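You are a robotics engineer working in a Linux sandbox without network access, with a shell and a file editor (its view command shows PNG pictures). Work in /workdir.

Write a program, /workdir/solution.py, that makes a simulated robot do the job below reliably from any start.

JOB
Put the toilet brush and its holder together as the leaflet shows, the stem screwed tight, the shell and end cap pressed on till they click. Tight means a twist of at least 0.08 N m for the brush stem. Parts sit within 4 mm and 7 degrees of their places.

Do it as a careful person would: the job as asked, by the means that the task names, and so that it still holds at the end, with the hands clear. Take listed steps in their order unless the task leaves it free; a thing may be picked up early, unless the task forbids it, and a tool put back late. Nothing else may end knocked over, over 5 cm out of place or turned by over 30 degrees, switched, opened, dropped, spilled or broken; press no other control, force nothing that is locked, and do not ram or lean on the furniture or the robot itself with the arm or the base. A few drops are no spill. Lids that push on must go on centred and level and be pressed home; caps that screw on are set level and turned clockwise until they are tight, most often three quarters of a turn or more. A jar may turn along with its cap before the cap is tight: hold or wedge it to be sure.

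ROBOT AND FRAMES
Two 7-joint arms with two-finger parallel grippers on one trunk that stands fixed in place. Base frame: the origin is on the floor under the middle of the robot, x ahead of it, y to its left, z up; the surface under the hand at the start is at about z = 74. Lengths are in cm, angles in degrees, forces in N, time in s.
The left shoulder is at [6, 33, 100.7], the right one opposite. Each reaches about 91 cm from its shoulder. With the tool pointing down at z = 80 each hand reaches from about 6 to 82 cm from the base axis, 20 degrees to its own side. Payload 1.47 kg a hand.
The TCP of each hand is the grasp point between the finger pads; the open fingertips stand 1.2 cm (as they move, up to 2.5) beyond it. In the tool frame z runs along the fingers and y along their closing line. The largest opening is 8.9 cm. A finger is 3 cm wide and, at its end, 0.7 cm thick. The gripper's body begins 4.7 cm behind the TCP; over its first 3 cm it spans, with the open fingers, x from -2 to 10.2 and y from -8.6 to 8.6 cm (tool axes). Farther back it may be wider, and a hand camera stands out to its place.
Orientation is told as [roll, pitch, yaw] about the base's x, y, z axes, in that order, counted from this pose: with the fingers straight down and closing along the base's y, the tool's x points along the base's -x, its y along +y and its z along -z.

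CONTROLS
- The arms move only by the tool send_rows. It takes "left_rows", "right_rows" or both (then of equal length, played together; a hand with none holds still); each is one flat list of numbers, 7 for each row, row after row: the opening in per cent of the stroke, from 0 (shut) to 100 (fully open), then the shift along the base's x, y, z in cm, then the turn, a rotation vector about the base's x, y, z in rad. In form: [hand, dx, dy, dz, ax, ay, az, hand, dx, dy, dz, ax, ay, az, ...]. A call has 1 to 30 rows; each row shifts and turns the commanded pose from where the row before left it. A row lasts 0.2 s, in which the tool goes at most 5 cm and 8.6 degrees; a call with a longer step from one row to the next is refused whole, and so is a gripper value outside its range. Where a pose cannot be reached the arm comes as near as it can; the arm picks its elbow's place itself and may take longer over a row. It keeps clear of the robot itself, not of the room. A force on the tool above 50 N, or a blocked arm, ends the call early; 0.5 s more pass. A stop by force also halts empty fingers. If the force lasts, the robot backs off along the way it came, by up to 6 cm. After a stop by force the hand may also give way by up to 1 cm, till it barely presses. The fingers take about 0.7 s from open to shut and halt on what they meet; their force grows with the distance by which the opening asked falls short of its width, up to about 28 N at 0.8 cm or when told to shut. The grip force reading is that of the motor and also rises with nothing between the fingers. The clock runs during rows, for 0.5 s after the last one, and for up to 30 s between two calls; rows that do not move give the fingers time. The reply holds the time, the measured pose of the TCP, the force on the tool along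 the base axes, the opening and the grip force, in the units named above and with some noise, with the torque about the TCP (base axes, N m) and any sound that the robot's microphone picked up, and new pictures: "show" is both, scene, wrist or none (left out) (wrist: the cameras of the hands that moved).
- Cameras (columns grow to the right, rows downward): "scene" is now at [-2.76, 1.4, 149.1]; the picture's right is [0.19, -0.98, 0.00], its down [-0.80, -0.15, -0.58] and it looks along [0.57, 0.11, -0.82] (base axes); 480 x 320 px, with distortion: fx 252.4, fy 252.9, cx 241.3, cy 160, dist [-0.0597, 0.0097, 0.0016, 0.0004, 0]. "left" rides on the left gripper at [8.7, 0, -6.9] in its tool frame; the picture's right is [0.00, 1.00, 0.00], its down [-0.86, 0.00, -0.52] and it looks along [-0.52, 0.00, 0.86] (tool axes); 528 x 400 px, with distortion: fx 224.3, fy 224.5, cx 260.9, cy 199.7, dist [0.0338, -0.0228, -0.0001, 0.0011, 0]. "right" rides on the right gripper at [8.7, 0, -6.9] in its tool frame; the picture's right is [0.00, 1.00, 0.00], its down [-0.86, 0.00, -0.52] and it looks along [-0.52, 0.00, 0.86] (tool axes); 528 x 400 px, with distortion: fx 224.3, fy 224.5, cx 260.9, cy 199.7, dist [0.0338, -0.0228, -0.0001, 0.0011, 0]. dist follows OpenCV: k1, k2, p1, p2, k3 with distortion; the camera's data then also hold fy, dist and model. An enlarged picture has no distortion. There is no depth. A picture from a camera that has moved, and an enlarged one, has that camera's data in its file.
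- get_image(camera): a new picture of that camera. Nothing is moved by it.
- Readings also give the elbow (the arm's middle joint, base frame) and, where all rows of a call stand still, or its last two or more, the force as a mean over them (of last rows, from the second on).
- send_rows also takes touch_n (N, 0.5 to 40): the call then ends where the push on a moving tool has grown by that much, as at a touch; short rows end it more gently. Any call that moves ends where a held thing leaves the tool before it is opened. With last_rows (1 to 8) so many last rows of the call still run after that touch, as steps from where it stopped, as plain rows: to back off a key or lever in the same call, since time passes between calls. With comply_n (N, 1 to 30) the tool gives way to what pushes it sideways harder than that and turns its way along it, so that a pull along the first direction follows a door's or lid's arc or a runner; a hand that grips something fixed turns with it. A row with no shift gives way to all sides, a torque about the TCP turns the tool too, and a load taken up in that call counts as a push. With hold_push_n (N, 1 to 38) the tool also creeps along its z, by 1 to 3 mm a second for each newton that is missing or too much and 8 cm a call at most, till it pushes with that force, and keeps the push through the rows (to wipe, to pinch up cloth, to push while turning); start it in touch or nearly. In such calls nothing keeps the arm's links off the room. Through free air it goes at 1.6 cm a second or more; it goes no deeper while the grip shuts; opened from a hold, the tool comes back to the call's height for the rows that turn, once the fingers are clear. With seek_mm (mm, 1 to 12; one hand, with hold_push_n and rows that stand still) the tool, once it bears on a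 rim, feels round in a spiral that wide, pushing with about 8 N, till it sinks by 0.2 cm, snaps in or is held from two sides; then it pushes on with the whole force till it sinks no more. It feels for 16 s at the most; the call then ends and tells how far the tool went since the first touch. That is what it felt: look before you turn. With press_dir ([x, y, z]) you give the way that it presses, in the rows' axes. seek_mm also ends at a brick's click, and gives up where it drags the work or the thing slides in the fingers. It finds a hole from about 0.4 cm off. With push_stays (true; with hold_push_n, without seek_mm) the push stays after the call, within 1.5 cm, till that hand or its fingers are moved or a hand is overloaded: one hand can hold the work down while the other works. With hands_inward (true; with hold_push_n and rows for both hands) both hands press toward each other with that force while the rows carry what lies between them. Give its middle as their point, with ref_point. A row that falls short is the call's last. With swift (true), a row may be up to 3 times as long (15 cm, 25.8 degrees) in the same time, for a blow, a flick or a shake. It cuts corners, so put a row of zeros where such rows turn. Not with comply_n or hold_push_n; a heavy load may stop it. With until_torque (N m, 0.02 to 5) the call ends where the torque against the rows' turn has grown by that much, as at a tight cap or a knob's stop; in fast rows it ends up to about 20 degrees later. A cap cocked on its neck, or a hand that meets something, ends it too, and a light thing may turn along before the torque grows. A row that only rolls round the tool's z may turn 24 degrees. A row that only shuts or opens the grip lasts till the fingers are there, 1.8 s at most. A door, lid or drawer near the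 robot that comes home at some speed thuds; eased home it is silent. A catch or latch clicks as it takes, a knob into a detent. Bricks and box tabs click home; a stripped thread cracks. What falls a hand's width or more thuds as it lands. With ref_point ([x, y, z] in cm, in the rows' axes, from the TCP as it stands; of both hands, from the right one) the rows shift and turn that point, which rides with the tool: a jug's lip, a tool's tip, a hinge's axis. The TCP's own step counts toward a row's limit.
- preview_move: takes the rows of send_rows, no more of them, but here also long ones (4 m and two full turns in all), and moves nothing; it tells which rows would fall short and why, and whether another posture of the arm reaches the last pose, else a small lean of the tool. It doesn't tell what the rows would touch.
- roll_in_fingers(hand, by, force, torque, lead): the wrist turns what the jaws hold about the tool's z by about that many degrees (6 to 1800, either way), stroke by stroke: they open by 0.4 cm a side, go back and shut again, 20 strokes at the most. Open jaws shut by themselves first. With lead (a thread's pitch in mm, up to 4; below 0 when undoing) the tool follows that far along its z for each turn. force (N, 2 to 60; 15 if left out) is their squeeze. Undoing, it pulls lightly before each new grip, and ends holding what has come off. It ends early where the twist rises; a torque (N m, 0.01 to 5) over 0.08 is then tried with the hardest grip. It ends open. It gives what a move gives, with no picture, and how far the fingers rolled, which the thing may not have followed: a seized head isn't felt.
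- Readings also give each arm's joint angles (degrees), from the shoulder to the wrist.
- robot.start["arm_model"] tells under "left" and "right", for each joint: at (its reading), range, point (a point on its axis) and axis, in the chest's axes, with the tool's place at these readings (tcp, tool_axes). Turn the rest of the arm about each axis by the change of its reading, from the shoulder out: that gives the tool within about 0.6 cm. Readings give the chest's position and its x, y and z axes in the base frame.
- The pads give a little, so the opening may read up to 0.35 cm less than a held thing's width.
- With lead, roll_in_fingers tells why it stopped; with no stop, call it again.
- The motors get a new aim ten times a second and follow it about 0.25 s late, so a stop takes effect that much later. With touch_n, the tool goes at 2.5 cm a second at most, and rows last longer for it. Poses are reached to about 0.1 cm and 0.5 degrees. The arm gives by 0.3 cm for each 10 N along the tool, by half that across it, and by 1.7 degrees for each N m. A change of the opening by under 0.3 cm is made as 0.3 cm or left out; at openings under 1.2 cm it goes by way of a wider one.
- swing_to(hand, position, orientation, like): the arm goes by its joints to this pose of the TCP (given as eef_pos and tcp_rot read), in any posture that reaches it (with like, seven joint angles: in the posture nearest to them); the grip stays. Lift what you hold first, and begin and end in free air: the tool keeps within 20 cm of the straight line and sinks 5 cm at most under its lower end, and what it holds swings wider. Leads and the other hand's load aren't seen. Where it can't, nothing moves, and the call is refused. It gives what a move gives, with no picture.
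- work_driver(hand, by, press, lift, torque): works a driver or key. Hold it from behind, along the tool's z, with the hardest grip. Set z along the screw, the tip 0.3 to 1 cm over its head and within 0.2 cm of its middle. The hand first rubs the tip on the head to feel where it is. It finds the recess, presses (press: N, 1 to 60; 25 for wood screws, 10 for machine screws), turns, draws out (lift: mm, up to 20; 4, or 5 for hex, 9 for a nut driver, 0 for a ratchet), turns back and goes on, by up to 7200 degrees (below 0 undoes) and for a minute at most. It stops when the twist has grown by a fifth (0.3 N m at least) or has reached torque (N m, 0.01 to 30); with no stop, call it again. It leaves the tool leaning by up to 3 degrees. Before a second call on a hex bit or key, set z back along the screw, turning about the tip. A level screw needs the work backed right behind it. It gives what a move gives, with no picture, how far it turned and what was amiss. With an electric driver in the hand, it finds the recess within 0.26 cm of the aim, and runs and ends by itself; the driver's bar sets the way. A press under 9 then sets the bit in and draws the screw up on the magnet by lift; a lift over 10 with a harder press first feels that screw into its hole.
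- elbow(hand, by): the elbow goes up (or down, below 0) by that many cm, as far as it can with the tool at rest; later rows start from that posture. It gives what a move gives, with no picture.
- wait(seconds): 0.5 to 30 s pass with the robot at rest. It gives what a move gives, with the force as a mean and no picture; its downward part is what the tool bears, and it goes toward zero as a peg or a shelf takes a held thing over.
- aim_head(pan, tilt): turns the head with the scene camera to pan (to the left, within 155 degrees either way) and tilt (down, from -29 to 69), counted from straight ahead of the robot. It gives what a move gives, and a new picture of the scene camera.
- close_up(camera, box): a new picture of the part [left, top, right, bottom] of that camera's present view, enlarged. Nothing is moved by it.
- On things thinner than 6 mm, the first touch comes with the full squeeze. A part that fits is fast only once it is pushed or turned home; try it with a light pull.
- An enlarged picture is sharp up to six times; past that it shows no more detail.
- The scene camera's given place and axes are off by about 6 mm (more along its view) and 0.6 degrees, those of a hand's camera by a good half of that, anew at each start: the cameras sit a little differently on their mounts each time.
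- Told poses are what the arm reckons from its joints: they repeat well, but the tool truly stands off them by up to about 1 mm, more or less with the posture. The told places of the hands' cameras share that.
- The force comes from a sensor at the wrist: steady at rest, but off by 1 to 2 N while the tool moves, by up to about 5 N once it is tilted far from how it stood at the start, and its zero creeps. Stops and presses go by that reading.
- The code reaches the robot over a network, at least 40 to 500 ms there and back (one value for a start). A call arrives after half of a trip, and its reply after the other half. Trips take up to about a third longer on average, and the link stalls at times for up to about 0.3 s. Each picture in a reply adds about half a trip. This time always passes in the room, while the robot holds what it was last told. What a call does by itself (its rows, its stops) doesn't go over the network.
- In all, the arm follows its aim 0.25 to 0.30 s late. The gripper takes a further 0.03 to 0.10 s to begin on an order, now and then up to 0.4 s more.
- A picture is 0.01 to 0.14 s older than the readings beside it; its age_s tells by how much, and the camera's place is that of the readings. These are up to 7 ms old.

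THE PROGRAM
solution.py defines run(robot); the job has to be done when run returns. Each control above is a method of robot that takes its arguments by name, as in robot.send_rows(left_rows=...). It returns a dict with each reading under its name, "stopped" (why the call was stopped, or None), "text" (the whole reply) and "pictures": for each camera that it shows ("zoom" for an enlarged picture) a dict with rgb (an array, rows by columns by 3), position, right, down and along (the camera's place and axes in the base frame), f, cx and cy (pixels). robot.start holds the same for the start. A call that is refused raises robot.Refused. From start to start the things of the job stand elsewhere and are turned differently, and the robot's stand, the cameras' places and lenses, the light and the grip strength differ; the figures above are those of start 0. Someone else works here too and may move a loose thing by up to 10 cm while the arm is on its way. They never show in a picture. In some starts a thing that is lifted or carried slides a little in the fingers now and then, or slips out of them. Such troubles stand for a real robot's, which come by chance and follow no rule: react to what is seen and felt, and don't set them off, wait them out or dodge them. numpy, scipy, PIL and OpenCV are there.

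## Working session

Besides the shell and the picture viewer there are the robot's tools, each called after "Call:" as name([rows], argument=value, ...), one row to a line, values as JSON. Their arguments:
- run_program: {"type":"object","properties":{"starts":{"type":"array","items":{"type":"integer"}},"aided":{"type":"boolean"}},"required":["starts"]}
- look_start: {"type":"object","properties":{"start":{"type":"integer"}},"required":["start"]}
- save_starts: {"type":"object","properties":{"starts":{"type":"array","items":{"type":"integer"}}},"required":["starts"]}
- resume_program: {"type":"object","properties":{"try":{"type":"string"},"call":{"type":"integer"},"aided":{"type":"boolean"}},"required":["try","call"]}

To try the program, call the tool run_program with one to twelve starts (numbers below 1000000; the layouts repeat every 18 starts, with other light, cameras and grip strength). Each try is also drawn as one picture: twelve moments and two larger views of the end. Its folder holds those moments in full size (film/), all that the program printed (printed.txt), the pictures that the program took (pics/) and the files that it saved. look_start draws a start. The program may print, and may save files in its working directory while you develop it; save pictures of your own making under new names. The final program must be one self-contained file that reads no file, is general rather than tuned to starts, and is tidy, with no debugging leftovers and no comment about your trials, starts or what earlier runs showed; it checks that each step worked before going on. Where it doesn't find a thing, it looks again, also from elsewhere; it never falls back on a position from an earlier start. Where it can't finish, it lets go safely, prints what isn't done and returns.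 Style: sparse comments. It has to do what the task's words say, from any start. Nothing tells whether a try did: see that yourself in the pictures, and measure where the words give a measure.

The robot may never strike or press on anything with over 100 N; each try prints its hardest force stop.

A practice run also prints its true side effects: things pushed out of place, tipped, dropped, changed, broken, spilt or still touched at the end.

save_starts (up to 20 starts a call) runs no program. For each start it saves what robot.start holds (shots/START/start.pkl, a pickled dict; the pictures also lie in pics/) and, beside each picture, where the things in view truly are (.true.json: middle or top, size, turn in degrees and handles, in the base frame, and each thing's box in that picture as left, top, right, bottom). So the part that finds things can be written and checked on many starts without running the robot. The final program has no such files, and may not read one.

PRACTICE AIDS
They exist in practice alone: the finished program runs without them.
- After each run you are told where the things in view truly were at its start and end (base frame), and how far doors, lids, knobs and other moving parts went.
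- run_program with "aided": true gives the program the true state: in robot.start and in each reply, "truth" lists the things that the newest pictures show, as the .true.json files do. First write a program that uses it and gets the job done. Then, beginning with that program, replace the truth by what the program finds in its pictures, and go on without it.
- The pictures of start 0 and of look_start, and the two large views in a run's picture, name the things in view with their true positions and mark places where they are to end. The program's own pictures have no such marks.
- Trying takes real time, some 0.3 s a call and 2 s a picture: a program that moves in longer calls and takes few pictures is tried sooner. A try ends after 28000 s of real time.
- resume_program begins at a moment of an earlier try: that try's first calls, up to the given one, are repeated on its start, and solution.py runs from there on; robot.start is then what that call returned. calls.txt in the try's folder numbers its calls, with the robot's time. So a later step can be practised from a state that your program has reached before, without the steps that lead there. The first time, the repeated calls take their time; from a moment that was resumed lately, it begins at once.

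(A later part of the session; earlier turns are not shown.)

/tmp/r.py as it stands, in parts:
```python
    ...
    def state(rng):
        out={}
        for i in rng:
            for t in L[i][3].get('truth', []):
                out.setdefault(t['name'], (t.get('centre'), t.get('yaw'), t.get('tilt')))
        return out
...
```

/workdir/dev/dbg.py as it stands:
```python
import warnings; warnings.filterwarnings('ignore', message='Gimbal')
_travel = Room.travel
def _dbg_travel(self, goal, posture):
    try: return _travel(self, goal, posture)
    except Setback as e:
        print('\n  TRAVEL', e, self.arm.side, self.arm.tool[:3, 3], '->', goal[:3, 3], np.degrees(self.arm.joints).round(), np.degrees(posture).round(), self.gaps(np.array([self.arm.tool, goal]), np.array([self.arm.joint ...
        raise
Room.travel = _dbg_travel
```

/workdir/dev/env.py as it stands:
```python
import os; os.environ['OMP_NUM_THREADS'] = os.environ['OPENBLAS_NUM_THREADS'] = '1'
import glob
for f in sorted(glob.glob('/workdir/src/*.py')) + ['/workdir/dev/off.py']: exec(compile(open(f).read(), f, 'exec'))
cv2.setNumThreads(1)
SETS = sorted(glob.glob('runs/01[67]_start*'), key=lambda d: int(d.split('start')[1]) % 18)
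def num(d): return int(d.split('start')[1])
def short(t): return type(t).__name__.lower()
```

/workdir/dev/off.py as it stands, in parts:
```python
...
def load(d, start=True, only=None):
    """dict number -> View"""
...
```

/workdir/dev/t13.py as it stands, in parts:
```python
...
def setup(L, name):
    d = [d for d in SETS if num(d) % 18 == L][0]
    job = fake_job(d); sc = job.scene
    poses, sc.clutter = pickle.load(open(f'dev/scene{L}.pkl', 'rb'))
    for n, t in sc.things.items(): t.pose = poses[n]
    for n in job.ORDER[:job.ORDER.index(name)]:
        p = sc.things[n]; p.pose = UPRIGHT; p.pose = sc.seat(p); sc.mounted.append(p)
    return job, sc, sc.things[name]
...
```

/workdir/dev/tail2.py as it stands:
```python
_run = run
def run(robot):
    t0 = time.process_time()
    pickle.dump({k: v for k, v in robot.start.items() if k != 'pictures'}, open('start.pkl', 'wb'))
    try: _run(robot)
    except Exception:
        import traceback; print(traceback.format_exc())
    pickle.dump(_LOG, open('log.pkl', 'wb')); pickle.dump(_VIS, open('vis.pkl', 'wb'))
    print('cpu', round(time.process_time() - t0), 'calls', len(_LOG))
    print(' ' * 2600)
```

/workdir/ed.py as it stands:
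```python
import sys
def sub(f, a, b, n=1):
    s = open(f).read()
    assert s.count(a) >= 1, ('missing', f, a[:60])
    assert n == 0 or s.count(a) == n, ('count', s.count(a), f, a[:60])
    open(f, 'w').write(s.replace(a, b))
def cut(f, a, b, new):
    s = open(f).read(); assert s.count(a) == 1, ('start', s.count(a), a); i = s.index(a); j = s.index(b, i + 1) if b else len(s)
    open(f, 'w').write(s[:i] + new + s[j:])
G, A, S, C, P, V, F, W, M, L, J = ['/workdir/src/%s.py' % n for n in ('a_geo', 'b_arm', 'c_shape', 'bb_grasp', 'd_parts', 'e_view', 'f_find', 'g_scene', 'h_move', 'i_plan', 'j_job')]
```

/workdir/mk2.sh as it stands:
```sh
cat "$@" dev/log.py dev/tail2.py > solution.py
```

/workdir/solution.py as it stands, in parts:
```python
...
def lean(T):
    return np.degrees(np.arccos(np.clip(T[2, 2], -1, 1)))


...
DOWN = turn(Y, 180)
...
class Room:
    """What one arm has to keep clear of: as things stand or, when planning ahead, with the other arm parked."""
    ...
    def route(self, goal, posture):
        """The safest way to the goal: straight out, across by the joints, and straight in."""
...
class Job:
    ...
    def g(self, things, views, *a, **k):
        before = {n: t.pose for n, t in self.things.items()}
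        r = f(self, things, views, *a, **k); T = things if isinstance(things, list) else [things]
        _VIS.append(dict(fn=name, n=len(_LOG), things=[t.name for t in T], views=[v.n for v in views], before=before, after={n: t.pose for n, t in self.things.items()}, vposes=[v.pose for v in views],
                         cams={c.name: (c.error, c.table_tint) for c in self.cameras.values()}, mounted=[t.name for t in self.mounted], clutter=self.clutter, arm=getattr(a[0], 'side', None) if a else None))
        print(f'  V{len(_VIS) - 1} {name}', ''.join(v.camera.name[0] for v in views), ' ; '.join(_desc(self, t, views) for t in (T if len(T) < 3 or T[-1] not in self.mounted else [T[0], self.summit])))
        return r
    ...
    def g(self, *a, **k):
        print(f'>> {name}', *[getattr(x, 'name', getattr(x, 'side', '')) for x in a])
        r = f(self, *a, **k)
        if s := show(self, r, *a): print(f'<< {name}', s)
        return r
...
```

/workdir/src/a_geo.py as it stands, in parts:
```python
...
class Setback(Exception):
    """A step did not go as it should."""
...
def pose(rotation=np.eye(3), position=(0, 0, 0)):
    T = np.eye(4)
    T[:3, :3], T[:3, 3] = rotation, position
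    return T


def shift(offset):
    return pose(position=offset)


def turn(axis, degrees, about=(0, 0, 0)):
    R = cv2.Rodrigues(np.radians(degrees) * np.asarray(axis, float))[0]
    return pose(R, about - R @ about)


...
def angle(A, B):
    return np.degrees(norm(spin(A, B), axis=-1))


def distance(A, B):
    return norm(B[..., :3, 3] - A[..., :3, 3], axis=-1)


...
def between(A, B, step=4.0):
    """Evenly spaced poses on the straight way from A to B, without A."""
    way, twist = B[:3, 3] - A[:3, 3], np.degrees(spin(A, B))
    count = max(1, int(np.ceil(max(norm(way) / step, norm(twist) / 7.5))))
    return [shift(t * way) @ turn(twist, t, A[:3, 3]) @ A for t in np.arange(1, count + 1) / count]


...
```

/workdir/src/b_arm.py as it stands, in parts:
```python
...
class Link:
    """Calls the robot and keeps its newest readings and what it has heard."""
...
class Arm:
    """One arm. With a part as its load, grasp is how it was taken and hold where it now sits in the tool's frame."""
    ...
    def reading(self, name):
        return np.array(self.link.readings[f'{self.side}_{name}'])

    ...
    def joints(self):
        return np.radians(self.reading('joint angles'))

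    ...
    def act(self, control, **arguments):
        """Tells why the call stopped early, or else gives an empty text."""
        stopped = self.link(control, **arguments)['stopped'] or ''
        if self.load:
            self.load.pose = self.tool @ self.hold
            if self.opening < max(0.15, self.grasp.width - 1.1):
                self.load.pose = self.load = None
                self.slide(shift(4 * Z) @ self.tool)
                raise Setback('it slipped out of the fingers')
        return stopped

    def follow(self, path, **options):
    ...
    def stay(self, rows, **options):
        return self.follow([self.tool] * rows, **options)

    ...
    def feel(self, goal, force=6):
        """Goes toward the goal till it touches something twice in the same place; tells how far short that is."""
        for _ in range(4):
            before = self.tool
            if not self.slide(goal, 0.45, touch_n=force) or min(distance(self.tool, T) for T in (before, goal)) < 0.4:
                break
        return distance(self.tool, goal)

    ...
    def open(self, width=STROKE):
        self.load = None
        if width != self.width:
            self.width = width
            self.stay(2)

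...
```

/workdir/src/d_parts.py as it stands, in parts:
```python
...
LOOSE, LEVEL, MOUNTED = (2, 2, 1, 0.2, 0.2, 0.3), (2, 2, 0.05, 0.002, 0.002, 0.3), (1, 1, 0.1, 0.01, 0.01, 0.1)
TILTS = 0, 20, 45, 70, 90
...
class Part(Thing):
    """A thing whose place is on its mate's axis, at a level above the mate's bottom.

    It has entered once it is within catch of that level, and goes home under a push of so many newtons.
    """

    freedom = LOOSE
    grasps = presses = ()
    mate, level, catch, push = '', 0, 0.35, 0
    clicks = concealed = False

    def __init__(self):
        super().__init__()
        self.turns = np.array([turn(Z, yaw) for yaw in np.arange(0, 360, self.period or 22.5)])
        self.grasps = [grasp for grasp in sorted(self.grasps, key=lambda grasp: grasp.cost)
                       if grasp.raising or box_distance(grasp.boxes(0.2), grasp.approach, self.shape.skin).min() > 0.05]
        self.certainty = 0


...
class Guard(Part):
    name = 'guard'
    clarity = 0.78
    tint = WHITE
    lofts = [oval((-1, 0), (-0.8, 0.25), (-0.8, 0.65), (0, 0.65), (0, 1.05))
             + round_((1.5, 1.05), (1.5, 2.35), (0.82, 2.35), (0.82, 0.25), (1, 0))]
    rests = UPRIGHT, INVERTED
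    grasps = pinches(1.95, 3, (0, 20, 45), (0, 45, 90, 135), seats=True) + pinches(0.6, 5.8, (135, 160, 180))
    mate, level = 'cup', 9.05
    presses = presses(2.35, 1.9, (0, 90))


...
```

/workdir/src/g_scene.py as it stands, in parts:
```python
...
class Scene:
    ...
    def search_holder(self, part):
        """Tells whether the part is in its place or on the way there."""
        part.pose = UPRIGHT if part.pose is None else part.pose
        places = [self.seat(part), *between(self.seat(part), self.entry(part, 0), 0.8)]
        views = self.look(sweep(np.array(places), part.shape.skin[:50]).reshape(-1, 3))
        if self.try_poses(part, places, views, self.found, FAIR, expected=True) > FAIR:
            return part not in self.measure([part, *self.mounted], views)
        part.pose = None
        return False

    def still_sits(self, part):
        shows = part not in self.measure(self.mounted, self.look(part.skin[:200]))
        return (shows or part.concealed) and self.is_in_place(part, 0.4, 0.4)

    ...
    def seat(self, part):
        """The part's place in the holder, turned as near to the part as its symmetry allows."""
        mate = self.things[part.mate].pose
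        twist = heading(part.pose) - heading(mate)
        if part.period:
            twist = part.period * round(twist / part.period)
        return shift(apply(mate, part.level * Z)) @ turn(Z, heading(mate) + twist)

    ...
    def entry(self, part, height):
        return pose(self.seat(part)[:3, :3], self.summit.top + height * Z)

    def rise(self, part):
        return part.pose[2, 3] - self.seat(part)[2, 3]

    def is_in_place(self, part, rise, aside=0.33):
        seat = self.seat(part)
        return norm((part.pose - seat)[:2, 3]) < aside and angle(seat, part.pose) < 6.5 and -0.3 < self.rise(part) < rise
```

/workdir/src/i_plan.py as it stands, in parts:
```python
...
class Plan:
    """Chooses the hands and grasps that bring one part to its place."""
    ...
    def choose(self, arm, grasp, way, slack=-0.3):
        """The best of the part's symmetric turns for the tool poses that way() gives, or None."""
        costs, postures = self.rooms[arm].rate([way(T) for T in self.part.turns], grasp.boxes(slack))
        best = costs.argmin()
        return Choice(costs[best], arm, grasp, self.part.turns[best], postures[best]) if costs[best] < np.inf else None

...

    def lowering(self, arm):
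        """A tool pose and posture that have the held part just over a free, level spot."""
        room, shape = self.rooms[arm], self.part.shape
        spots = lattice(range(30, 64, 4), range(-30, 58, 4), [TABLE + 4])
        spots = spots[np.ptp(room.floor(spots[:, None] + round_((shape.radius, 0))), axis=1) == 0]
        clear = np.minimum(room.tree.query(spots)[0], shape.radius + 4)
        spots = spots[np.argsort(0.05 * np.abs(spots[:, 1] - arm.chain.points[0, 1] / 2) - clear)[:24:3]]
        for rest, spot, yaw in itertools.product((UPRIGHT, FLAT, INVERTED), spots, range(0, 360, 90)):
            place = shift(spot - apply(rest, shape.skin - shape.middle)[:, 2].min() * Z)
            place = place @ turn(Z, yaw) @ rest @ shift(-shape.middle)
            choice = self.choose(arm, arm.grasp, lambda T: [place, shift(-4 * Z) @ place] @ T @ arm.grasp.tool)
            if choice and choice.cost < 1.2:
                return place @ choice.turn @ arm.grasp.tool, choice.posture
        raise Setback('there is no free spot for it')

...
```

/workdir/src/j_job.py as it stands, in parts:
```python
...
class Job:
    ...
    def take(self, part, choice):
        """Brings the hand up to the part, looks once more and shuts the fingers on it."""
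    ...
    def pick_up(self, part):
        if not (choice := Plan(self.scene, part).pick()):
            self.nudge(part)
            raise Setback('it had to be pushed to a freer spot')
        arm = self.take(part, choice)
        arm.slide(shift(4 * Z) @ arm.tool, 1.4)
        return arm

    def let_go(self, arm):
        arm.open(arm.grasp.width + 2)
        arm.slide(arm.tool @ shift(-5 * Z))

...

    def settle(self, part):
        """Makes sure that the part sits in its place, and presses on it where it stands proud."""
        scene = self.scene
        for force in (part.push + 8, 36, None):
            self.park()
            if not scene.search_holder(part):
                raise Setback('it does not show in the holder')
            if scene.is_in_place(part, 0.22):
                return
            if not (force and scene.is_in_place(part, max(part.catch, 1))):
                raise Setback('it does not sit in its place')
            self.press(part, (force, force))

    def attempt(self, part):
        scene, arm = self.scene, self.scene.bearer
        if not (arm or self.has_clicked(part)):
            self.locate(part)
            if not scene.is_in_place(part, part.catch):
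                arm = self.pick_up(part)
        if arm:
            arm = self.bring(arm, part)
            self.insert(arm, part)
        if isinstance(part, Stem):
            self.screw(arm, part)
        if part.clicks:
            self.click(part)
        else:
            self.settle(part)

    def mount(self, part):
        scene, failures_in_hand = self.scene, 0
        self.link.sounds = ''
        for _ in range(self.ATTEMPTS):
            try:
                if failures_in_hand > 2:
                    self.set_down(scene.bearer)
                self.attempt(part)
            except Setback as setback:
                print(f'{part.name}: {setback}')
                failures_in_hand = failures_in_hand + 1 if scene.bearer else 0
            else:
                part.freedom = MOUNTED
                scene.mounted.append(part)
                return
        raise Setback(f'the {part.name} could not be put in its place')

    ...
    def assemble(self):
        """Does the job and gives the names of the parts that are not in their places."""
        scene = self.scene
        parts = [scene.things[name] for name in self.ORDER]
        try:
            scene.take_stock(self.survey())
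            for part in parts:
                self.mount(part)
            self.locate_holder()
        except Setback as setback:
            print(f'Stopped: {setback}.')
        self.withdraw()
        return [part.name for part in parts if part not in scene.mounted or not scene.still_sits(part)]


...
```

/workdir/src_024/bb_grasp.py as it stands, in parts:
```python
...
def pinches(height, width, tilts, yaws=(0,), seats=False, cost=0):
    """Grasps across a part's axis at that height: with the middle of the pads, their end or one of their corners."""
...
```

```bash
cd /workdir && cp -r src src_027 && cat > /tmp/e.py <<'EOF'
from ed import *
sub(W, """        seat = self.seat(part)
        return norm((part.pose - seat)[:2, 3]) < aside and angle(seat, part.pose) < 6.5 and -0.3 < self.rise(part) < rise
""", """        seat = self.seat(part)
        aside, skew = (0.9, 25) if part.concealed else (aside, 6.5)
        lined_up = norm((part.pose - seat)[:2, 3]) < aside and angle(seat, part.pose) < skew
        return lined_up and -0.3 < self.rise(part) < rise
""")
sub(W, """        places = [self.seat(part), *between(self.seat(part), self.entry(part, 0), 0.8)]
""", """        seat = self.seat(part)
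        askew = [seat @ shift(0.7 * Z) @ turn(Z, yaw) for yaw in range(20, part.period, 20) if not part.concealed]
        places = [seat, *between(seat, self.entry(part, 0), 0.8), *askew]
""")
sub(P, """    It has entered once it is within catch of that level, and goes home under a push of so many newtons.
""", """    It has entered once it is within catch of that level, and goes home under a push of so many newtons.
    Of a concealed part little shows there, but it only goes down where its mate lines it up.
""")
sub(P, "pinches(1.95, 3, (0, 20, 45), (0, 45, 90, 135), seats=True)", "pinches(1.95, 3, TILTS[:4], (0, 45, 90, 135), seats=True)")
sub(L, """    def lowering(self, arm):""", """    def turning(self):
        \"\"\"The best way to turn the part from where it lies into its seat.\"\"\"
        places = np.array([self.part.pose, self.scene.seat(self.part)])[:, None]
        choices = [self.choose(arm, grasp, lambda T: np.concatenate(places @ T @ grasp.approach))
                   for arm, grasp in itertools.product(self.scene.arms, self.part.grasps) if grasp.seats]
        if not any(choices):
            raise Setback('no hand can turn it')
        return min(filter(None, choices), key=lambda choice: choice.cost + 0.5 * choice.grasp.cost)

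    def lowering(self, arm):""")
sub(J, """    def settle(self, part):""", """    def straighten(self, part):
        \"\"\"Turns a part that lies askew on its seat till it goes in.\"\"\"
        arm = self.take(part, Plan(self.scene, part).turning())
        above = pose(self.scene.seat(part)[:3, :3], part.pose[:3, 3] + 0.15 * Z)
        arm.follow(between(part.pose, above) @ inv(arm.hold))
        arm.feel(shift(-self.scene.rise(part) * Z) @ arm.tool, 3)
        self.let_go(arm)

    def settle(self, part):""")
sub(J, """            if not scene.is_in_place(part, part.catch):
                arm = self.pick_up(part)
""", """            if not scene.is_in_place(part, part.catch):
                if isinstance(part, Guard) and distance(part.pose, scene.seat(part)) < 2:
                    self.straighten(part)
                else:
                    arm = self.pick_up(part)
""")
sub(J, """        self.link.sounds = ''
""", """        self.link.sounds, part.freedom = '', LOOSE
        scene.mounted = [thing for thing in scene.mounted if thing is not part]
""")
sub(J, """                self.mount(part)
""", """                self.mount(part)
                if isinstance(part, Stem):  # the screwing can shake the guard out of its seat
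                    self.mount(scene.things['guard'])
""")
sub(A, """                self.load.pose = self.load = None
""", """                self.load.pose = None
                self.open(self.opening + 1.2)
""")
EOF
PYTHONPATH=. python3 /tmp/e.py
cat > dev/mkres.py <<'EOF'
import pickle, sys, base64
run, call = sys.argv[1], int(sys.argv[2])
st = pickle.load(open(f'/workdir/runs/{run}/start.pkl', 'rb'))
V = [v for v in pickle.load(open(f'/workdir/runs/{run}/vis.pkl', 'rb')) if v['n'] <= call][-1]
blob = base64.b64encode(pickle.dumps(dict(model=st['arm_model'], poses=V['after'], cams=V['cams'], mounted=V['mounted'], clutter=V['clutter'])))
open('/workdir/dev/state.py', 'w').write(f'''
import pickle, base64
STATE = pickle.loads(base64.b64decode({blob!r}))
def restore(robot):
    pics = {{}}
    for side in ('left', 'right'):
        r = robot.get_image(camera=side); pics.update(r['pictures'])
    robot.start.update(robot.wait(seconds=0.5)); robot.start['pictures'] = pics; robot.start['arm_model'] = STATE['model']
    job = Job(robot); sc = job.scene
    for n, p in STATE['poses'].items(): sc.things[n].pose = p
    for c in sc.cameras.values(): c.error, c.table_tint = STATE['cams'][c.name]
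    sc.mounted = [sc.things[n] for n in STATE['mounted']]; sc.clutter = STATE['clutter']
    for t in sc.mounted: t.freedom = MOUNTED
    return job
''')
print(V['n'], V['mounted'])
EOF
python3 dev/mkres.py 027_start17 446; cat dev/t21.py; cat dev/fake.py | head -60; grep -n "" runs/027_start17/calls.txt | sed -n 440,452p | cut -c1-150
```

```text
443 ['foot', 'shell', 'cup', 'head', 'guard']
# random drops: can the part be taken, at once or after ideal nudges?
exec(open('dev/t13.py').read().split("if __name__")[0])
import time
rng = np.random.default_rng(1)
for name in sys.argv[2:]:
    res = []; t0 = time.time()
    for L in (0, 3, 6, 9, 14):
        job, sc, part = setup(L, name); src = part.middle; foot = sc.things['foot'].middle
        room = Room(sc, job.arms[0], part, True); n = 0
        while n < int(sys.argv[1]):
            rests = [r for r in part.rests if not (r is UPRIGHT and name in ('head', 'stem', 'grip'))]
            i = rng.integers(len(rests)); R = turn(Z, rng.uniform(0, 360)) @ rests[i] @ shift(-part.shape.middle)
            p = src + rng.uniform(0, 1) * (foot - src) + rng.normal(0, 6, 3); part.pose = shift(p) @ R
            fl = sc.floor(part.skin); part.pose = shift((fl.max() - part.skin[:, 2].min()) * Z) @ part.pose
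            if np.ptp(fl) or room.tree.query(part.skin)[0].min() < 0.4 or norm((part.middle - foot)[:2]) < 5 or sc.things['leaflet'].covers(part.middle[None])[0]: continue
            n += 1; start = part.middle; out = 'X'
            try:
                for k in range(5):
                    if Plan(sc, part).pick(): out = str(k); break
                    part.pose = shift(Plan(sc, part).nudging().way) @ part.pose
            except Setback: out = 'N'
            res.append(out)
            if out in 'XN': print('  ', name, L, out, 'rest', i, start.round(0), part.middle.round(0), part.pose[:3, 2].round(1), 'foot', foot[:2].round(0), 'picks', sum(bool(pl.picking(a, g)) for pl in [Plan(sc, part)] for a in job.arms for g in part.grasps), 'near', [(t.name, round(float(cKDTree(t.skin).query(part.skin)[0].min()), 1)) for t in sc.found if t is not part and cKDTree(t.skin).query(part.skin)[0].min() < 4])
    print(name, ''.join(res), round(time.time() - t0), 's', flush=True)
# offline scene from a survey set
class FakeLink(Link):
    def __call__(self, control, **kw):
        if control == 'aim_head': return {'pictures': {'scene': self.scene_pic}}
        if control == 'swing_to':
            self.n.append('swing'); self.put(kw['hand'], pose(Rotation.from_euler('xyz', kw['orientation'], degrees=True).as_matrix(), kw['position']) @ DOWN, np.radians(kw['like'])); return {'stopped': None}
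        assert control == 'send_rows', control
        side = 'left' if 'left_rows' in kw else 'right'; arm = self.arms[side]; T = arm.tool; q = arm.joints[None]
        rows = np.reshape(kw[side + '_rows'], (-1, 7)); self.n.append(len(rows))
        assert norm(rows[:, 1:4], axis=1).max() < 5 and np.degrees(norm(rows[:, 4:], axis=1)).max() < 8.6
        for r in rows:
            T = pose(cv2.Rodrigues(r[4:])[0] @ T[:3, :3], T[:3, 3] + r[1:4]); q = arm.chain.solve([T], q, 8)[0]
        self.put(side, T, q[0]); self.readings[side + '_opening'] = max(rows[-1, 0] * STROKE / 100, self.solid)
        return {'stopped': None}
    def put(self, side, T, q):
        self.readings.update({side + '_eef_pos': T[:3, 3], side + '_tcp_rot': Rotation.from_matrix((T @ DOWN)[:3, :3]).as_euler('xyz', degrees=True), side + '_joint angles': np.degrees(q)})
def fake_job(d):
    global Link
    st = pickle.load(open(d + '/start.pkl', 'rb')); st['pictures'] = {c: readpic(f'{d}/pics/000_{c}.png') for c in ('scene', 'left', 'right')}
    keep = Link; Link = FakeLink; FakeLink.scene_pic = st['pictures']['scene']
    job = Job(FakeRobot(st)); Link = keep
    job.link.arms = {a.side: a for a in job.arms}; job.link.n = []; job.link.solid = 0
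    return job
440:440 530.5 s send_rows
441:441 530.6 s close_up
442:442 530.8 s close_up
443:443 530.9 s close_up
444:444 533.3 s send_rows
445:445 535.8 s send_rows
446:446 537.3 s send_rows
447:447 597.6 s roll_in_fingers
448:448 616.8 s roll_in_fingers
449:449 618.1 s send_rows
450:450 620.1 s send_rows
451:451 621.9 s swing_to
452:452 624.4 s swing_to
```

```bash
cd /workdir && sed -n 1,22p dev/t13.py | cut -c1-200; cat > dev/t22.py <<'EOF'
exec(open('dev/t13.py').read().split("if __name__")[0])
import time
for L in (0, 1, 2, 3, 4, 5, 6, 9, 12, 14):
    job, sc, part = setup(L, 'grip'); g = sc.things['guard']; seat = g.pose; sc.mounted.remove(g); out = []
    for yaw in (15, 45, 80, -40):
        g.pose = seat @ shift(0.7 * Z) @ turn(Z, yaw); t0 = time.time()
        try:
            c = Plan(sc, g).turning(); T = g.pose @ c.turn @ c.grasp.tool
            r = Room(sc, c.arm).route(g.pose @ c.turn @ c.grasp.approach[0], c.posture)
            out.append(f'{c.arm.side[0]} c{c.cost:.1f}/{c.grasp.cost:.1f} tilt{lean(T @ DOWN):.0f} cam{T[2, 0]:.1f} {r is not None} {time.time() - t0:.0f}s')
        except Setback as s: out.append(str(s))
    print(L, out, flush=True)
EOF
cat src/*.py > solution.py; python3 dev/t22.py
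```

```text
exec(open('dev/env.py').read()); exec(open('dev/fake.py').read()); exec(open('dev/dbg.py').read())
def setup(L, name):
    d = [d for d in SETS if num(d) % 18 == L][0]
    job = fake_job(d); sc = job.scene
    poses, sc.clutter = pickle.load(open(f'dev/scene{L}.pkl', 'rb'))
    for n, t in sc.things.items(): t.pose = poses[n]
    for n in job.ORDER[:job.ORDER.index(name)]:
        p = sc.things[n]; p.pose = UPRIGHT; p.pose = sc.seat(p); sc.mounted.append(p)
    return job, sc, sc.things[name]
def why(sc, room, way, boxes):
    way = np.array(way); bulk = boxes + (boxes[:, 0, 2] < -3)[:, None, None] * [[-0.4], [0.4]]
    q, c = room.chain.reach(way)
    hit = {t.name: round(float(box_distance(bulk, way, t.skin).min()), 1) for t in sc.found if box_distance(bulk, way, t.skin).min() < .3}
    return f'floor {room.floor_gap(sweep(way, box_points(boxes, 2.5))).min():.1f} stretch {room.chain.stretch(way).max():.1f} box {box_distance(bulk, way, room.points)} {hit} ik {c.max():.1f} link {ro
if __name__ == '__main__':
  for L in map(int, sys.argv[2:]):
    job, sc, part = setup(L, sys.argv[1]); plan = Plan(sc, part); print('layout', L, part.middle, part.pose[:3, 2])
    if part.name == 'shell':
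        for g in part.grasps:
            if g.raising:
                for T in part.turns:
                    tools = part.pose @ T @ (g.approach + g.raising[-1:])
0 ['l c1.0/1.7 tilt45 cam-0.7 True 2s', 'l c1.1/1.7 tilt45 cam-0.7 True 2s', 'l c1.2/1.7 tilt45 cam-0.7 True 2s', 'l c1.0/1.7 tilt45 cam-0.7 True 2s']
1 ['l c1.0/1.7 tilt45 cam-0.7 True 3s', 'l c1.0/1.7 tilt45 cam-0.7 True 3s', 'l c1.1/1.7 tilt45 cam-0.7 True 2s', 'l c1.0/1.7 tilt45 cam-0.7 True 3s']
2 ['l c1.0/1.7 tilt45 cam-0.7 True 2s', 'l c1.0/1.7 tilt45 cam-0.7 True 2s', 'l c1.1/1.7 tilt45 cam-0.7 True 2s', 'l c1.0/1.7 tilt45 cam-0.7 True 2s']
3 ['l c1.0/1.7 tilt45 cam-0.7 True 2s', 'l c1.1/1.7 tilt45 cam-0.7 True 2s', 'l c1.2/1.7 tilt45 cam-0.7 True 2s', 'l c1.1/1.7 tilt45 cam-0.7 True 2s']
4 ['l c1.0/1.7 tilt45 cam-0.7 True 2s', 'l c1.1/1.7 tilt45 cam-0.7 True 2s', 'l c1.1/1.7 tilt45 cam-0.7 True 1s', 'l c1.1/1.7 tilt45 cam-0.7 True 2s']
5 ['l c1.0/1.7 tilt45 cam-0.7 True 2s', 'l c1.0/1.7 tilt45 cam-0.7 True 1s', 'l c1.3/1.7 tilt45 cam-0.7 True 1s', 'l c1.0/1.7 tilt45 cam-0.7 True 2s']
6 ['l c1.0/1.7 tilt45 cam-0.7 True 1s', 'l c1.1/1.7 tilt45 cam-0.7 True 1s', 'l c1.4/1.7 tilt45 cam-0.7 True 1s', 'l c1.1/1.7 tilt45 cam-0.7 True 1s']
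9 ['l c0.9/1.7 tilt45 cam-0.7 True 2s', 'l c1.0/1.7 tilt45 cam-0.7 True 2s', 'l c1.0/1.7 tilt45 cam-0.7 True 2s', 'l c1.0/1.7 tilt45 cam-0.7 True 2s']
12 ['l c1.0/1.7 tilt45 cam-0.7 True 2s', 'l c1.1/1.7 tilt45 cam-0.7 True 3s', 'l c1.1/1.7 tilt45 cam-0.7 True 2s', 'l c1.1/1.7 tilt45 cam-0.7 True 2s']
14 ['l c1.0/1.7 tilt45 cam-0.7 True 2s', 'l c1.1/1.7 tilt45 cam-0.7 True 2s', 'l c1.2/1.7 tilt45 cam-0.7 True 1s', 'l c1.1/1.7 tilt45 cam-0.7 True 2s']
```

```bash
cd /workdir && cat > /tmp/e.py <<'EOF'
from ed import *
sub(P, "pinches(1.95, 3, TILTS[:4], (0, 45, 90, 135), seats=True)", "pinches(1.95, 3, (0, 20, 45), (0, 45, 90, 135), seats=True)")
EOF
PYTHONPATH=. python3 /tmp/e.py
cat > dev/x14.py <<'EOF'
def run(robot):
    job = restore(robot); sc = job.scene; stem = sc.things['stem']
    job.arms[1].width = job.arms[1].opening
    stem.pose = sc.seat(stem)
    job.settle(stem); stem.freedom = MOUNTED; sc.mounted.append(stem)
    job.mount(sc.things['guard'])
    print([(t.name, sc.still_sits(t)) for t in sc.mounted[1:]])
EOF
python3 dev/mkres.py 027_start17 450; bash mk2.sh src/*.py dev/state.py dev/x14.py
```

```text
443 ['foot', 'shell', 'cup', 'head', 'guard']
```

Call:
resume_program(try="027_start17", call=450, aided=true)

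```text
start 17: the program ran to its end; ended at 628 s after 12 calls; force stops 0; side effects: none; picture: runs/030_start17/film.png
truly, at the start (base frame, cm): holder foot middle [50.3, 8.9, 74.9], turned 172.0 degrees; drip cup middle [48.1, 36.0, 79.6], turned 144.0 degrees; brush head middle [57.1, -0.7, 80.9], turned -72.0 degrees; splash guard middle [35.4, 21.8, 75.2], turned -10.0 degrees; handle grip middle [66.5, -21.1, 78.2], turned 48.0 degrees; holder shell middle [52.3, 23.8, 76.9], turned -7.0 degrees; brush stem middle [51.3, -27.0, 83.0], turned -88.0 degrees; end cap middle [33.0, -2.9, 75.0], turned -2.0 degrees; brush parts board middle [41.0, -21.9, 75.6], turned -88.0 degrees; cistern block box middle [56.0, -38.5, 78.1], turned -86.0 degrees; brush leaflet middle [73.9, 9.2, 87.3], turned -100.0 degrees; cistern block box middle [65.0, -38.0, 78.1], turned -96.0 degrees; yellow display tray left inner wall middle [60.5, -48.1, 74.1], turned to 0.0 degrees (shut 90.0, open 0.0); yellow display tray left front ear middle [51.1, -53.9, 74.1], turned to 0.0 degrees (shut 90.0, open 0.0); yellow display tray left wall top middle [60.5, -51.0, 74.1], turned to 0.0 degrees (shut 90.0, open 0.0); holder parts board middle [43.5, 41.0, 74.5], turned -90.0 degrees
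truly, at the end (base frame, cm): holder foot middle [49.1, 8.7, 74.9], turned -177.0 degrees; drip cup middle [49.1, 8.7, 81.7], turned -178.0 degrees; brush head middle [49.2, 8.6, 84.2], turned 3.0 degrees; splash guard middle [49.4, 8.6, 87.7], turned 82.0 degrees; handle grip middle [66.5, -21.1, 78.2], turned 48.0 degrees; holder shell middle [49.1, 8.7, 80.1], turned 3.0 degrees; brush stem middle [49.2, 8.6, 98.3], turned -35.0 degrees; end cap middle [33.0, -2.9, 75.0], turned -2.0 degrees; cistern block box middle [56.0, -38.5, 78.1], turned -86.0 degrees; brush parts board middle [41.0, -21.9, 75.6], turned -88.0 degrees; bleach ticket middle [48.6, 72.2, 77.1], turned -90.0 degrees; toilet cleaner ticket middle [53.4, 72.2, 77.1], turned -90.0 degrees; small toilet cleaner bottle middle [61.5, 65.1, 82.9], turned 78.0 degrees; cistern block box middle [65.0, -38.0, 78.1], turned -96.0 degrees; yellow display tray left front ear middle [51.1, -53.9, 74.1], turned to 0.0 degrees (shut 90.0, open 0.0); small floor cleaner bottle middle [61.6, 74.0, 82.9], turned -100.0 degrees
truly, parts that move: yellow display tray left inner wall turns from 90 (shut) to 0 (open) degrees: 0 at the start, 0 to 0 on the way, 0 at the end; yellow display tray left front ear turns from 90 (shut) to 0 (open) degrees: 0 at the start, 0 to 0 on the way, 0 at the end; yellow display tray left wall top turns from 90 (shut) to 0 (open) degrees: 0 at the start, 0 to 0 on the way, 0 at the end; yellow display tray left outer wall turns from 90 (shut) to 0 (open) degrees: 0 at the start, 0 to 0 on the way, 0 at the end; yellow display tray left back ear turns from 90 (shut) to 0 (open) degrees: 0 at the start, 0 to 0 on the way, 0 at the end
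```

```bash
cd /workdir && cut -c1-220 runs/030_start17/printed.txt | head -40
```

```text
 #1 pic aim_head None
 #2 t622 swin R  [52.4, -8.78, 114.34] [-4.2, -2.1, -175.7] F [0.0, 0.3, 0.4] op 3.17 
 #3 t624 swin R  [46.44, -26.78, 114.39] [-6.1, -11.2, 125.3] F [0.2, 0.1, 1.3] op 3.17 
 #4 t625 swin R  [37.31, -35.89, 111.18] [-0.1, -24.2, 71.7] F [0.4, -0.8, 0.9] op 3.17 
 #5 t626 send2 R  [37.36, -35.83, 111.12] [0.5, -23.7, 72.3] F [0.4, -0.9, 0.9] op 3.17 
 #6 t628 send2 R  [37.35, -35.83, 111.13] [0.5, -23.8, 72.3] F [0.2, -0.7, 0.8] op 8.84 
 #7 pic close_up left
 #8 pic close_up right
 #9 pic close_up scene
Traceback (most recent call last):
  File "solution.py", line 1877, in run
    try: _run(robot)
         ~~~~^^^^^^^
  File "solution.py", line 1814, in run
    job.settle(stem); stem.freedom = MOUNTED; sc.mounted.append(stem)
    ~~~~~~~~~~^^^^^^
  File "solution.py", line 1723, in settle
    raise Setback('it does not show in the holder')
<run_path>.Setback: it does not show in the holder

cpu 1 calls 9
                                                                                                                                                                                                                            
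```

```bash
cd /workdir && ls runs/030_start17 runs/030_start17/film; cat runs/030_start17/calls.txt | tail -20; cat > dev/x13.py <<'EOF'
def run(robot):
    link = Link(robot); link.readings.setdefault('arm_model', STATE['model'])
    arm = Arm(link, 'right'); arm.width = 0
    def tell():
        r = link('close_up', camera='left', box=[190, 130, 350, 290])
        print('   ', [(t['name'][-5:], t['centre'], t['yaw'], t['tilt']) for t in r['truth'] if t['name'] in ('holder foot', 'splash guard', 'brush head', 'brush stem')], link.readings.get('right_wrist_torque'))
    tell()
    for i in range(4):
        arm.act('roll_in_fingers', hand='right', by=300, lead=1, torque=0.11); tell()
EOF
bash mk2.sh src/*.py dev/state.py dev/x13.py
```

```text
runs/030_start17:
calls.txt
film
film.png
log.pkl
pics
printed.txt
solution.py
start.pkl
vis.pkl

runs/030_start17/film:
00_0s.png
01_24s.png
02_69s.png
03_93s.png
04_118s.png
05_150s.png
06_198s.png
07_250s.png
08_309s.png
09_382s.png
10_496s.png
11_628s.png
443 527.4 s close_up
444 529.9 s send_rows
445 532.4 s send_rows
446 533.9 s send_rows
447 594.5 s roll_in_fingers
448 613.2 s roll_in_fingers
449 614.4 s send_rows
450 616.4 s send_rows
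451 616.5 s get_image
452 616.7 s get_image
453 617.8 s wait
454 618.9 s aim_head
455 622.2 s swing_to
456 623.7 s swing_to
457 625.1 s swing_to
458 626.1 s send_rows
459 627.6 s send_rows
460 627.7 s close_up
461 627.9 s close_up
462 628.0 s close_up
```

View /workdir/runs/030_start17/film.png

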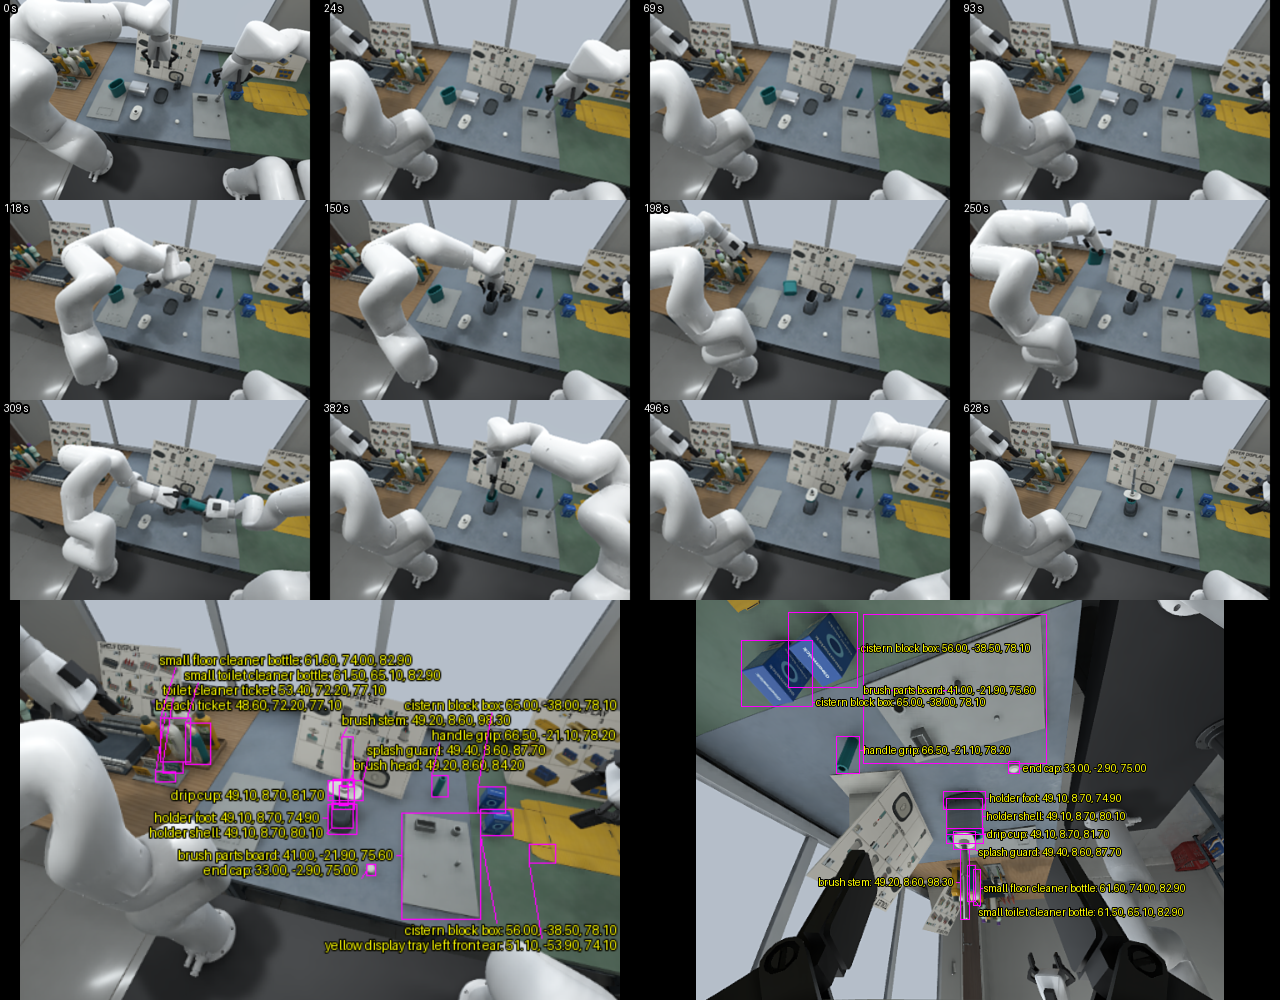

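Call:
resume_program(try="027_start17", call=446, aided=true)

```text
start 17: the program ran to its end; ended at 629 s after 9 calls; force stops 0; side effects: none; picture: runs/031_start17/film.png
truly, at the start (base frame, cm): holder foot middle [50.3, 8.9, 74.9], turned 172.0 degrees; drip cup middle [48.1, 36.0, 79.6], turned 144.0 degrees; brush head middle [57.1, -0.7, 80.9], turned -72.0 degrees; splash guard middle [35.4, 21.8, 75.2], turned -10.0 degrees; handle grip middle [66.5, -21.1, 78.2], turned 48.0 degrees; holder shell middle [52.3, 23.8, 76.9], turned -7.0 degrees; brush stem middle [51.3, -27.0, 83.0], turned -88.0 degrees; end cap middle [33.0, -2.9, 75.0], turned -2.0 degrees; brush parts board middle [41.0, -21.9, 75.6], turned -88.0 degrees; cistern block box middle [56.0, -38.5, 78.1], turned -86.0 degrees; brush leaflet middle [73.9, 9.2, 87.3], turned -100.0 degrees; cistern block box middle [65.0, -38.0, 78.1], turned -96.0 degrees; yellow display tray left inner wall middle [60.5, -48.1, 74.1], turned to 0.0 degrees (shut 90.0, open 0.0); yellow display tray left front ear middle [51.1, -53.9, 74.1], turned to 0.0 degrees (shut 90.0, open 0.0); yellow display tray left wall top middle [60.5, -51.0, 74.1], turned to 0.0 degrees (shut 90.0, open 0.0); holder parts board middle [43.5, 41.0, 74.5], turned -90.0 degrees
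truly, at the end (base frame, cm): holder foot middle [50.5, 8.8, 74.9], turned 173.0 degrees; drip cup middle [50.4, 8.8, 81.7], turned 171.0 degrees; brush head middle [50.4, 8.9, 84.2], turned -8.0 degrees; splash guard middle [50.2, 8.9, 87.7], turned 23.0 degrees; handle grip middle [66.5, -21.1, 78.2], turned 48.0 degrees; holder shell middle [50.5, 8.8, 80.1], turned -7.0 degrees; brush stem middle [50.4, 8.9, 98.3], turned -37.0 degrees; end cap middle [33.0, -2.9, 75.0], turned -2.0 degrees; brush leaflet middle [74.2, 9.2, 87.3], turned -101.0 degrees; bleach ticket middle [48.6, 72.2, 77.1], turned -90.0 degrees; toilet cleaner ticket middle [53.4, 72.2, 77.1], turned -90.0 degrees; small toilet cleaner bottle middle [61.5, 65.1, 82.9], turned 78.0 degrees; small floor cleaner bottle middle [61.6, 74.0, 82.9], turned -100.0 degrees; holder parts board middle [43.5, 41.0, 74.5], turned -90.0 degrees; bathroom cleaner ticket middle [48.6, 81.8, 77.1], turned -90.0 degrees; brush parts board middle [41.0, -21.9, 75.6], turned -88.0 degrees
truly, parts that move: yellow display tray left inner wall turns from 90 (shut) to 0 (open) degrees: 0 at the start, 0 to 0 on the way, 0 at the end; yellow display tray left front ear turns from 90 (shut) to 0 (open) degrees: 0 at the start, 0 to 0 on the way, 0 at the end; yellow display tray left wall top turns from 90 (shut) to 0 (open) degrees: 0 at the start, 0 to 0 on the way, 0 at the end; yellow display tray left outer wall turns from 90 (shut) to 0 (open) degrees: 0 at the start, 0 to 0 on the way, 0 at the end; yellow display tray left back ear turns from 90 (shut) to 0 (open) degrees: 0 at the start, 0 to 0 on the way, 0 at the end
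```

```bash
cd /workdir; cut -c1-260 runs/031_start17/printed.txt | head -20
```

```text
 #1 pic close_up left
    [(' foot', [50.3, 8.9, 74.9], 173.0, 0), (' head', [50.3, 9.0, 84.2], -5.0, 0), ('guard', [50.4, 9.0, 87.0], -7.0, 0), (' stem', [50.3, 9.0, 98.6], -43.0, 0)] [-0.09, -0.08, 0.0]
 #2 t552 roll R {'by': 300, 'lead': 1, 'torque': 0.11} [50.25, 8.9, 106.42] [0.0, -0.4, 110.3] F [-0.1, 0.6, 0.4] op 1.87 fingers rolled: 300.0 | strokes: 3
 #3 pic close_up left
    [(' foot', [50.3, 8.8, 74.9], 173.0, 0), (' head', [50.4, 8.6, 84.2], -7.0, 0), ('guard', [50.3, 8.7, 87.0], -7.0, 0), (' stem', [50.4, 8.6, 98.5], 16.0, 0)] [-0.08, -0.01, -0.01]
 #4 t578 roll R {'by': 300, 'lead': 1, 'torque': 0.11} [50.13, 8.93, 106.28] [-0.6, -0.7, 170.3] F [-0.1, 0.7, 0.3] op 1.87 fingers rolled: 300.0 | strokes: 3
 #5 pic close_up left
    [(' foot', [50.3, 8.8, 74.9], 173.0, 0), (' head', [50.1, 8.8, 84.2], -11.0, 0), ('guard', [50.2, 8.8, 87.0], -9.0, 0), (' stem', [50.1, 8.8, 98.4], 76.0, 0)] [-0.09, -0.02, 0.0]
 #6 t605 roll R {'by': 300, 'lead': 1, 'torque': 0.11} [50.14, 8.81, 106.23] [-0.6, 0.2, -129.9] F [-0.1, 0.8, 0.1] op 1.87 fingers rolled: 300.0 | strokes: 4
 #7 pic close_up left
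    [(' foot', [50.3, 8.8, 74.9], 173.0, 0), (' head', [50.1, 8.8, 84.2], -11.0, 0), ('guard', [50.2, 8.8, 87.0], -9.0, 0), (' stem', [50.1, 8.8, 98.3], 136.0, 0)] [-0.11, -0.02, 0.01]
 #8 t628 roll R {'by': 300, 'lead': 1, 'torque': 0.11} [50.17, 8.79, 106.19] [0.0, -0.1, -140.3] F [-0.2, 0.7, 0.0] op 1.87 fingers rolled: 179.0 | strokes: 4 | stopped: the twist at the wrist rose to the torque asked for
 #9 pic close_up left
    [(' foot', [50.5, 8.8, 74.9], 173.0, 0), (' head', [50.4, 8.9, 84.2], -8.0, 0), ('guard', [50.2, 8.9, 87.7], 23.0, 0), (' stem', [50.4, 8.9, 98.3], -37.0, 0)] [-0.1, -0.03, 0.0]
cpu 0 calls 9
                                                                                                                                                                                                                                                                    
```

```bash
cd /workdir && cat > dev/x13.py <<'EOF'
def run(robot):
    link = Link(robot); link.readings.setdefault('arm_model', STATE['model'])
    arm = Arm(link, 'right'); arm.width = 0
    def tell():
        r = link('close_up', camera='left', box=[190, 130, 350, 290])
        print('   ', [(t['name'][-5:], t['centre'], t['yaw'], t['tilt']) for t in r['truth'] if t['name'] in ('holder foot', 'drip cup', 'splash guard', 'brush head', 'brush stem')], link.readings.get('right_wrist_torque'), np.degrees(arm.joints[6]).round())
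    def roll(by, step, **kw):
        n = int(abs(by) / step)
        return arm.follow([arm.tool @ turn(Z, by * (i + 1) / n) for i in range(n)], **kw)
    arm.act('roll_in_fingers', hand='right', by=990, lead=1, torque=0.11); tell()
    arm.width = arm.opening
    roll(-np.degrees(arm.joints[6]) - 90, 20); arm.open(0); tell()
    for i in range(14):
        s = roll(10, 2, until_torque=0.12); tell()
        if abs(arm.reading('wrist_torque')[2]) > 0.12: break
    arm.stay(5); tell()
    for i in range(3):
        roll(-4, 1); tell()
    arm.open(2); tell()
EOF
bash mk2.sh src/*.py dev/state.py dev/x13.py
```

```text
(no output)
```

Call:
resume_program(try="027_start17", call=446, aided=true)

```text
start 17: the program ran to its end; ended at 623 s after 35 calls; force stops 0; side effects: none; picture: runs/032_start17/film.png
truly, at the start (base frame, cm): holder foot middle [50.3, 8.9, 74.9], turned 172.0 degrees; drip cup middle [48.1, 36.0, 79.6], turned 144.0 degrees; brush head middle [57.1, -0.7, 80.9], turned -72.0 degrees; splash guard middle [35.4, 21.8, 75.2], turned -10.0 degrees; handle grip middle [66.5, -21.1, 78.2], turned 48.0 degrees; holder shell middle [52.3, 23.8, 76.9], turned -7.0 degrees; brush stem middle [51.3, -27.0, 83.0], turned -88.0 degrees; end cap middle [33.0, -2.9, 75.0], turned -2.0 degrees; brush parts board middle [41.0, -21.9, 75.6], turned -88.0 degrees; cistern block box middle [56.0, -38.5, 78.1], turned -86.0 degrees; brush leaflet middle [73.9, 9.2, 87.3], turned -100.0 degrees; cistern block box middle [65.0, -38.0, 78.1], turned -96.0 degrees; yellow display tray left inner wall middle [60.5, -48.1, 74.1], turned to 0.0 degrees (shut 90.0, open 0.0); yellow display tray left front ear middle [51.1, -53.9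, 74.1], turned to 0.0 degrees (shut 90.0, open 0.0); yellow display tray left wall top middle [60.5, -51.0, 74.1], turned to 0.0 degrees (shut 90.0, open 0.0); holder parts board middle [43.5, 41.0, 74.5], turned -90.0 degrees
truly, at the end (base frame, cm): holder foot middle [50.0, 8.8, 74.9], turned 176.0 degrees; drip cup middle [50.0, 8.8, 81.7], turned 178.0 degrees; brush head middle [50.0, 8.8, 84.2], turned 0.0 degrees; splash guard middle [50.0, 8.8, 87.0], turned -1.0 degrees; handle grip middle [66.5, -21.1, 78.2], turned 48.0 degrees; holder shell middle [50.0, 8.8, 80.1], turned -4.0 degrees; brush stem middle [50.0, 8.8, 98.3], turned -31.0 degrees; end cap middle [33.0, -2.9, 75.0], turned -2.0 degrees; brush leaflet middle [74.2, 9.2, 87.3], turned -101.0 degrees; bleach ticket middle [48.6, 72.2, 77.1], turned -90.0 degrees; toilet cleaner ticket middle [53.4, 72.2, 77.1], turned -90.0 degrees; small toilet cleaner bottle middle [61.5, 65.1, 82.9], turned 78.0 degrees; small floor cleaner bottle middle [61.6, 74.0, 82.9], turned -100.0 degrees; holder parts board middle [43.5, 41.0, 74.5], turned -90.0 degrees; bathroom cleaner ticket middle [48.6, 81.8, 77.1], turned -90.0 degrees
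truly, parts that move: yellow display tray left inner wall turns from 90 (shut) to 0 (open) degrees: 0 at the start, 0 to 0 on the way, 0 at the end; yellow display tray left front ear turns from 90 (shut) to 0 (open) degrees: 0 at the start, 0 to 0 on the way, 0 at the end; yellow display tray left wall top turns from 90 (shut) to 0 (open) degrees: 0 at the start, 0 to 0 on the way, 0 at the end
```

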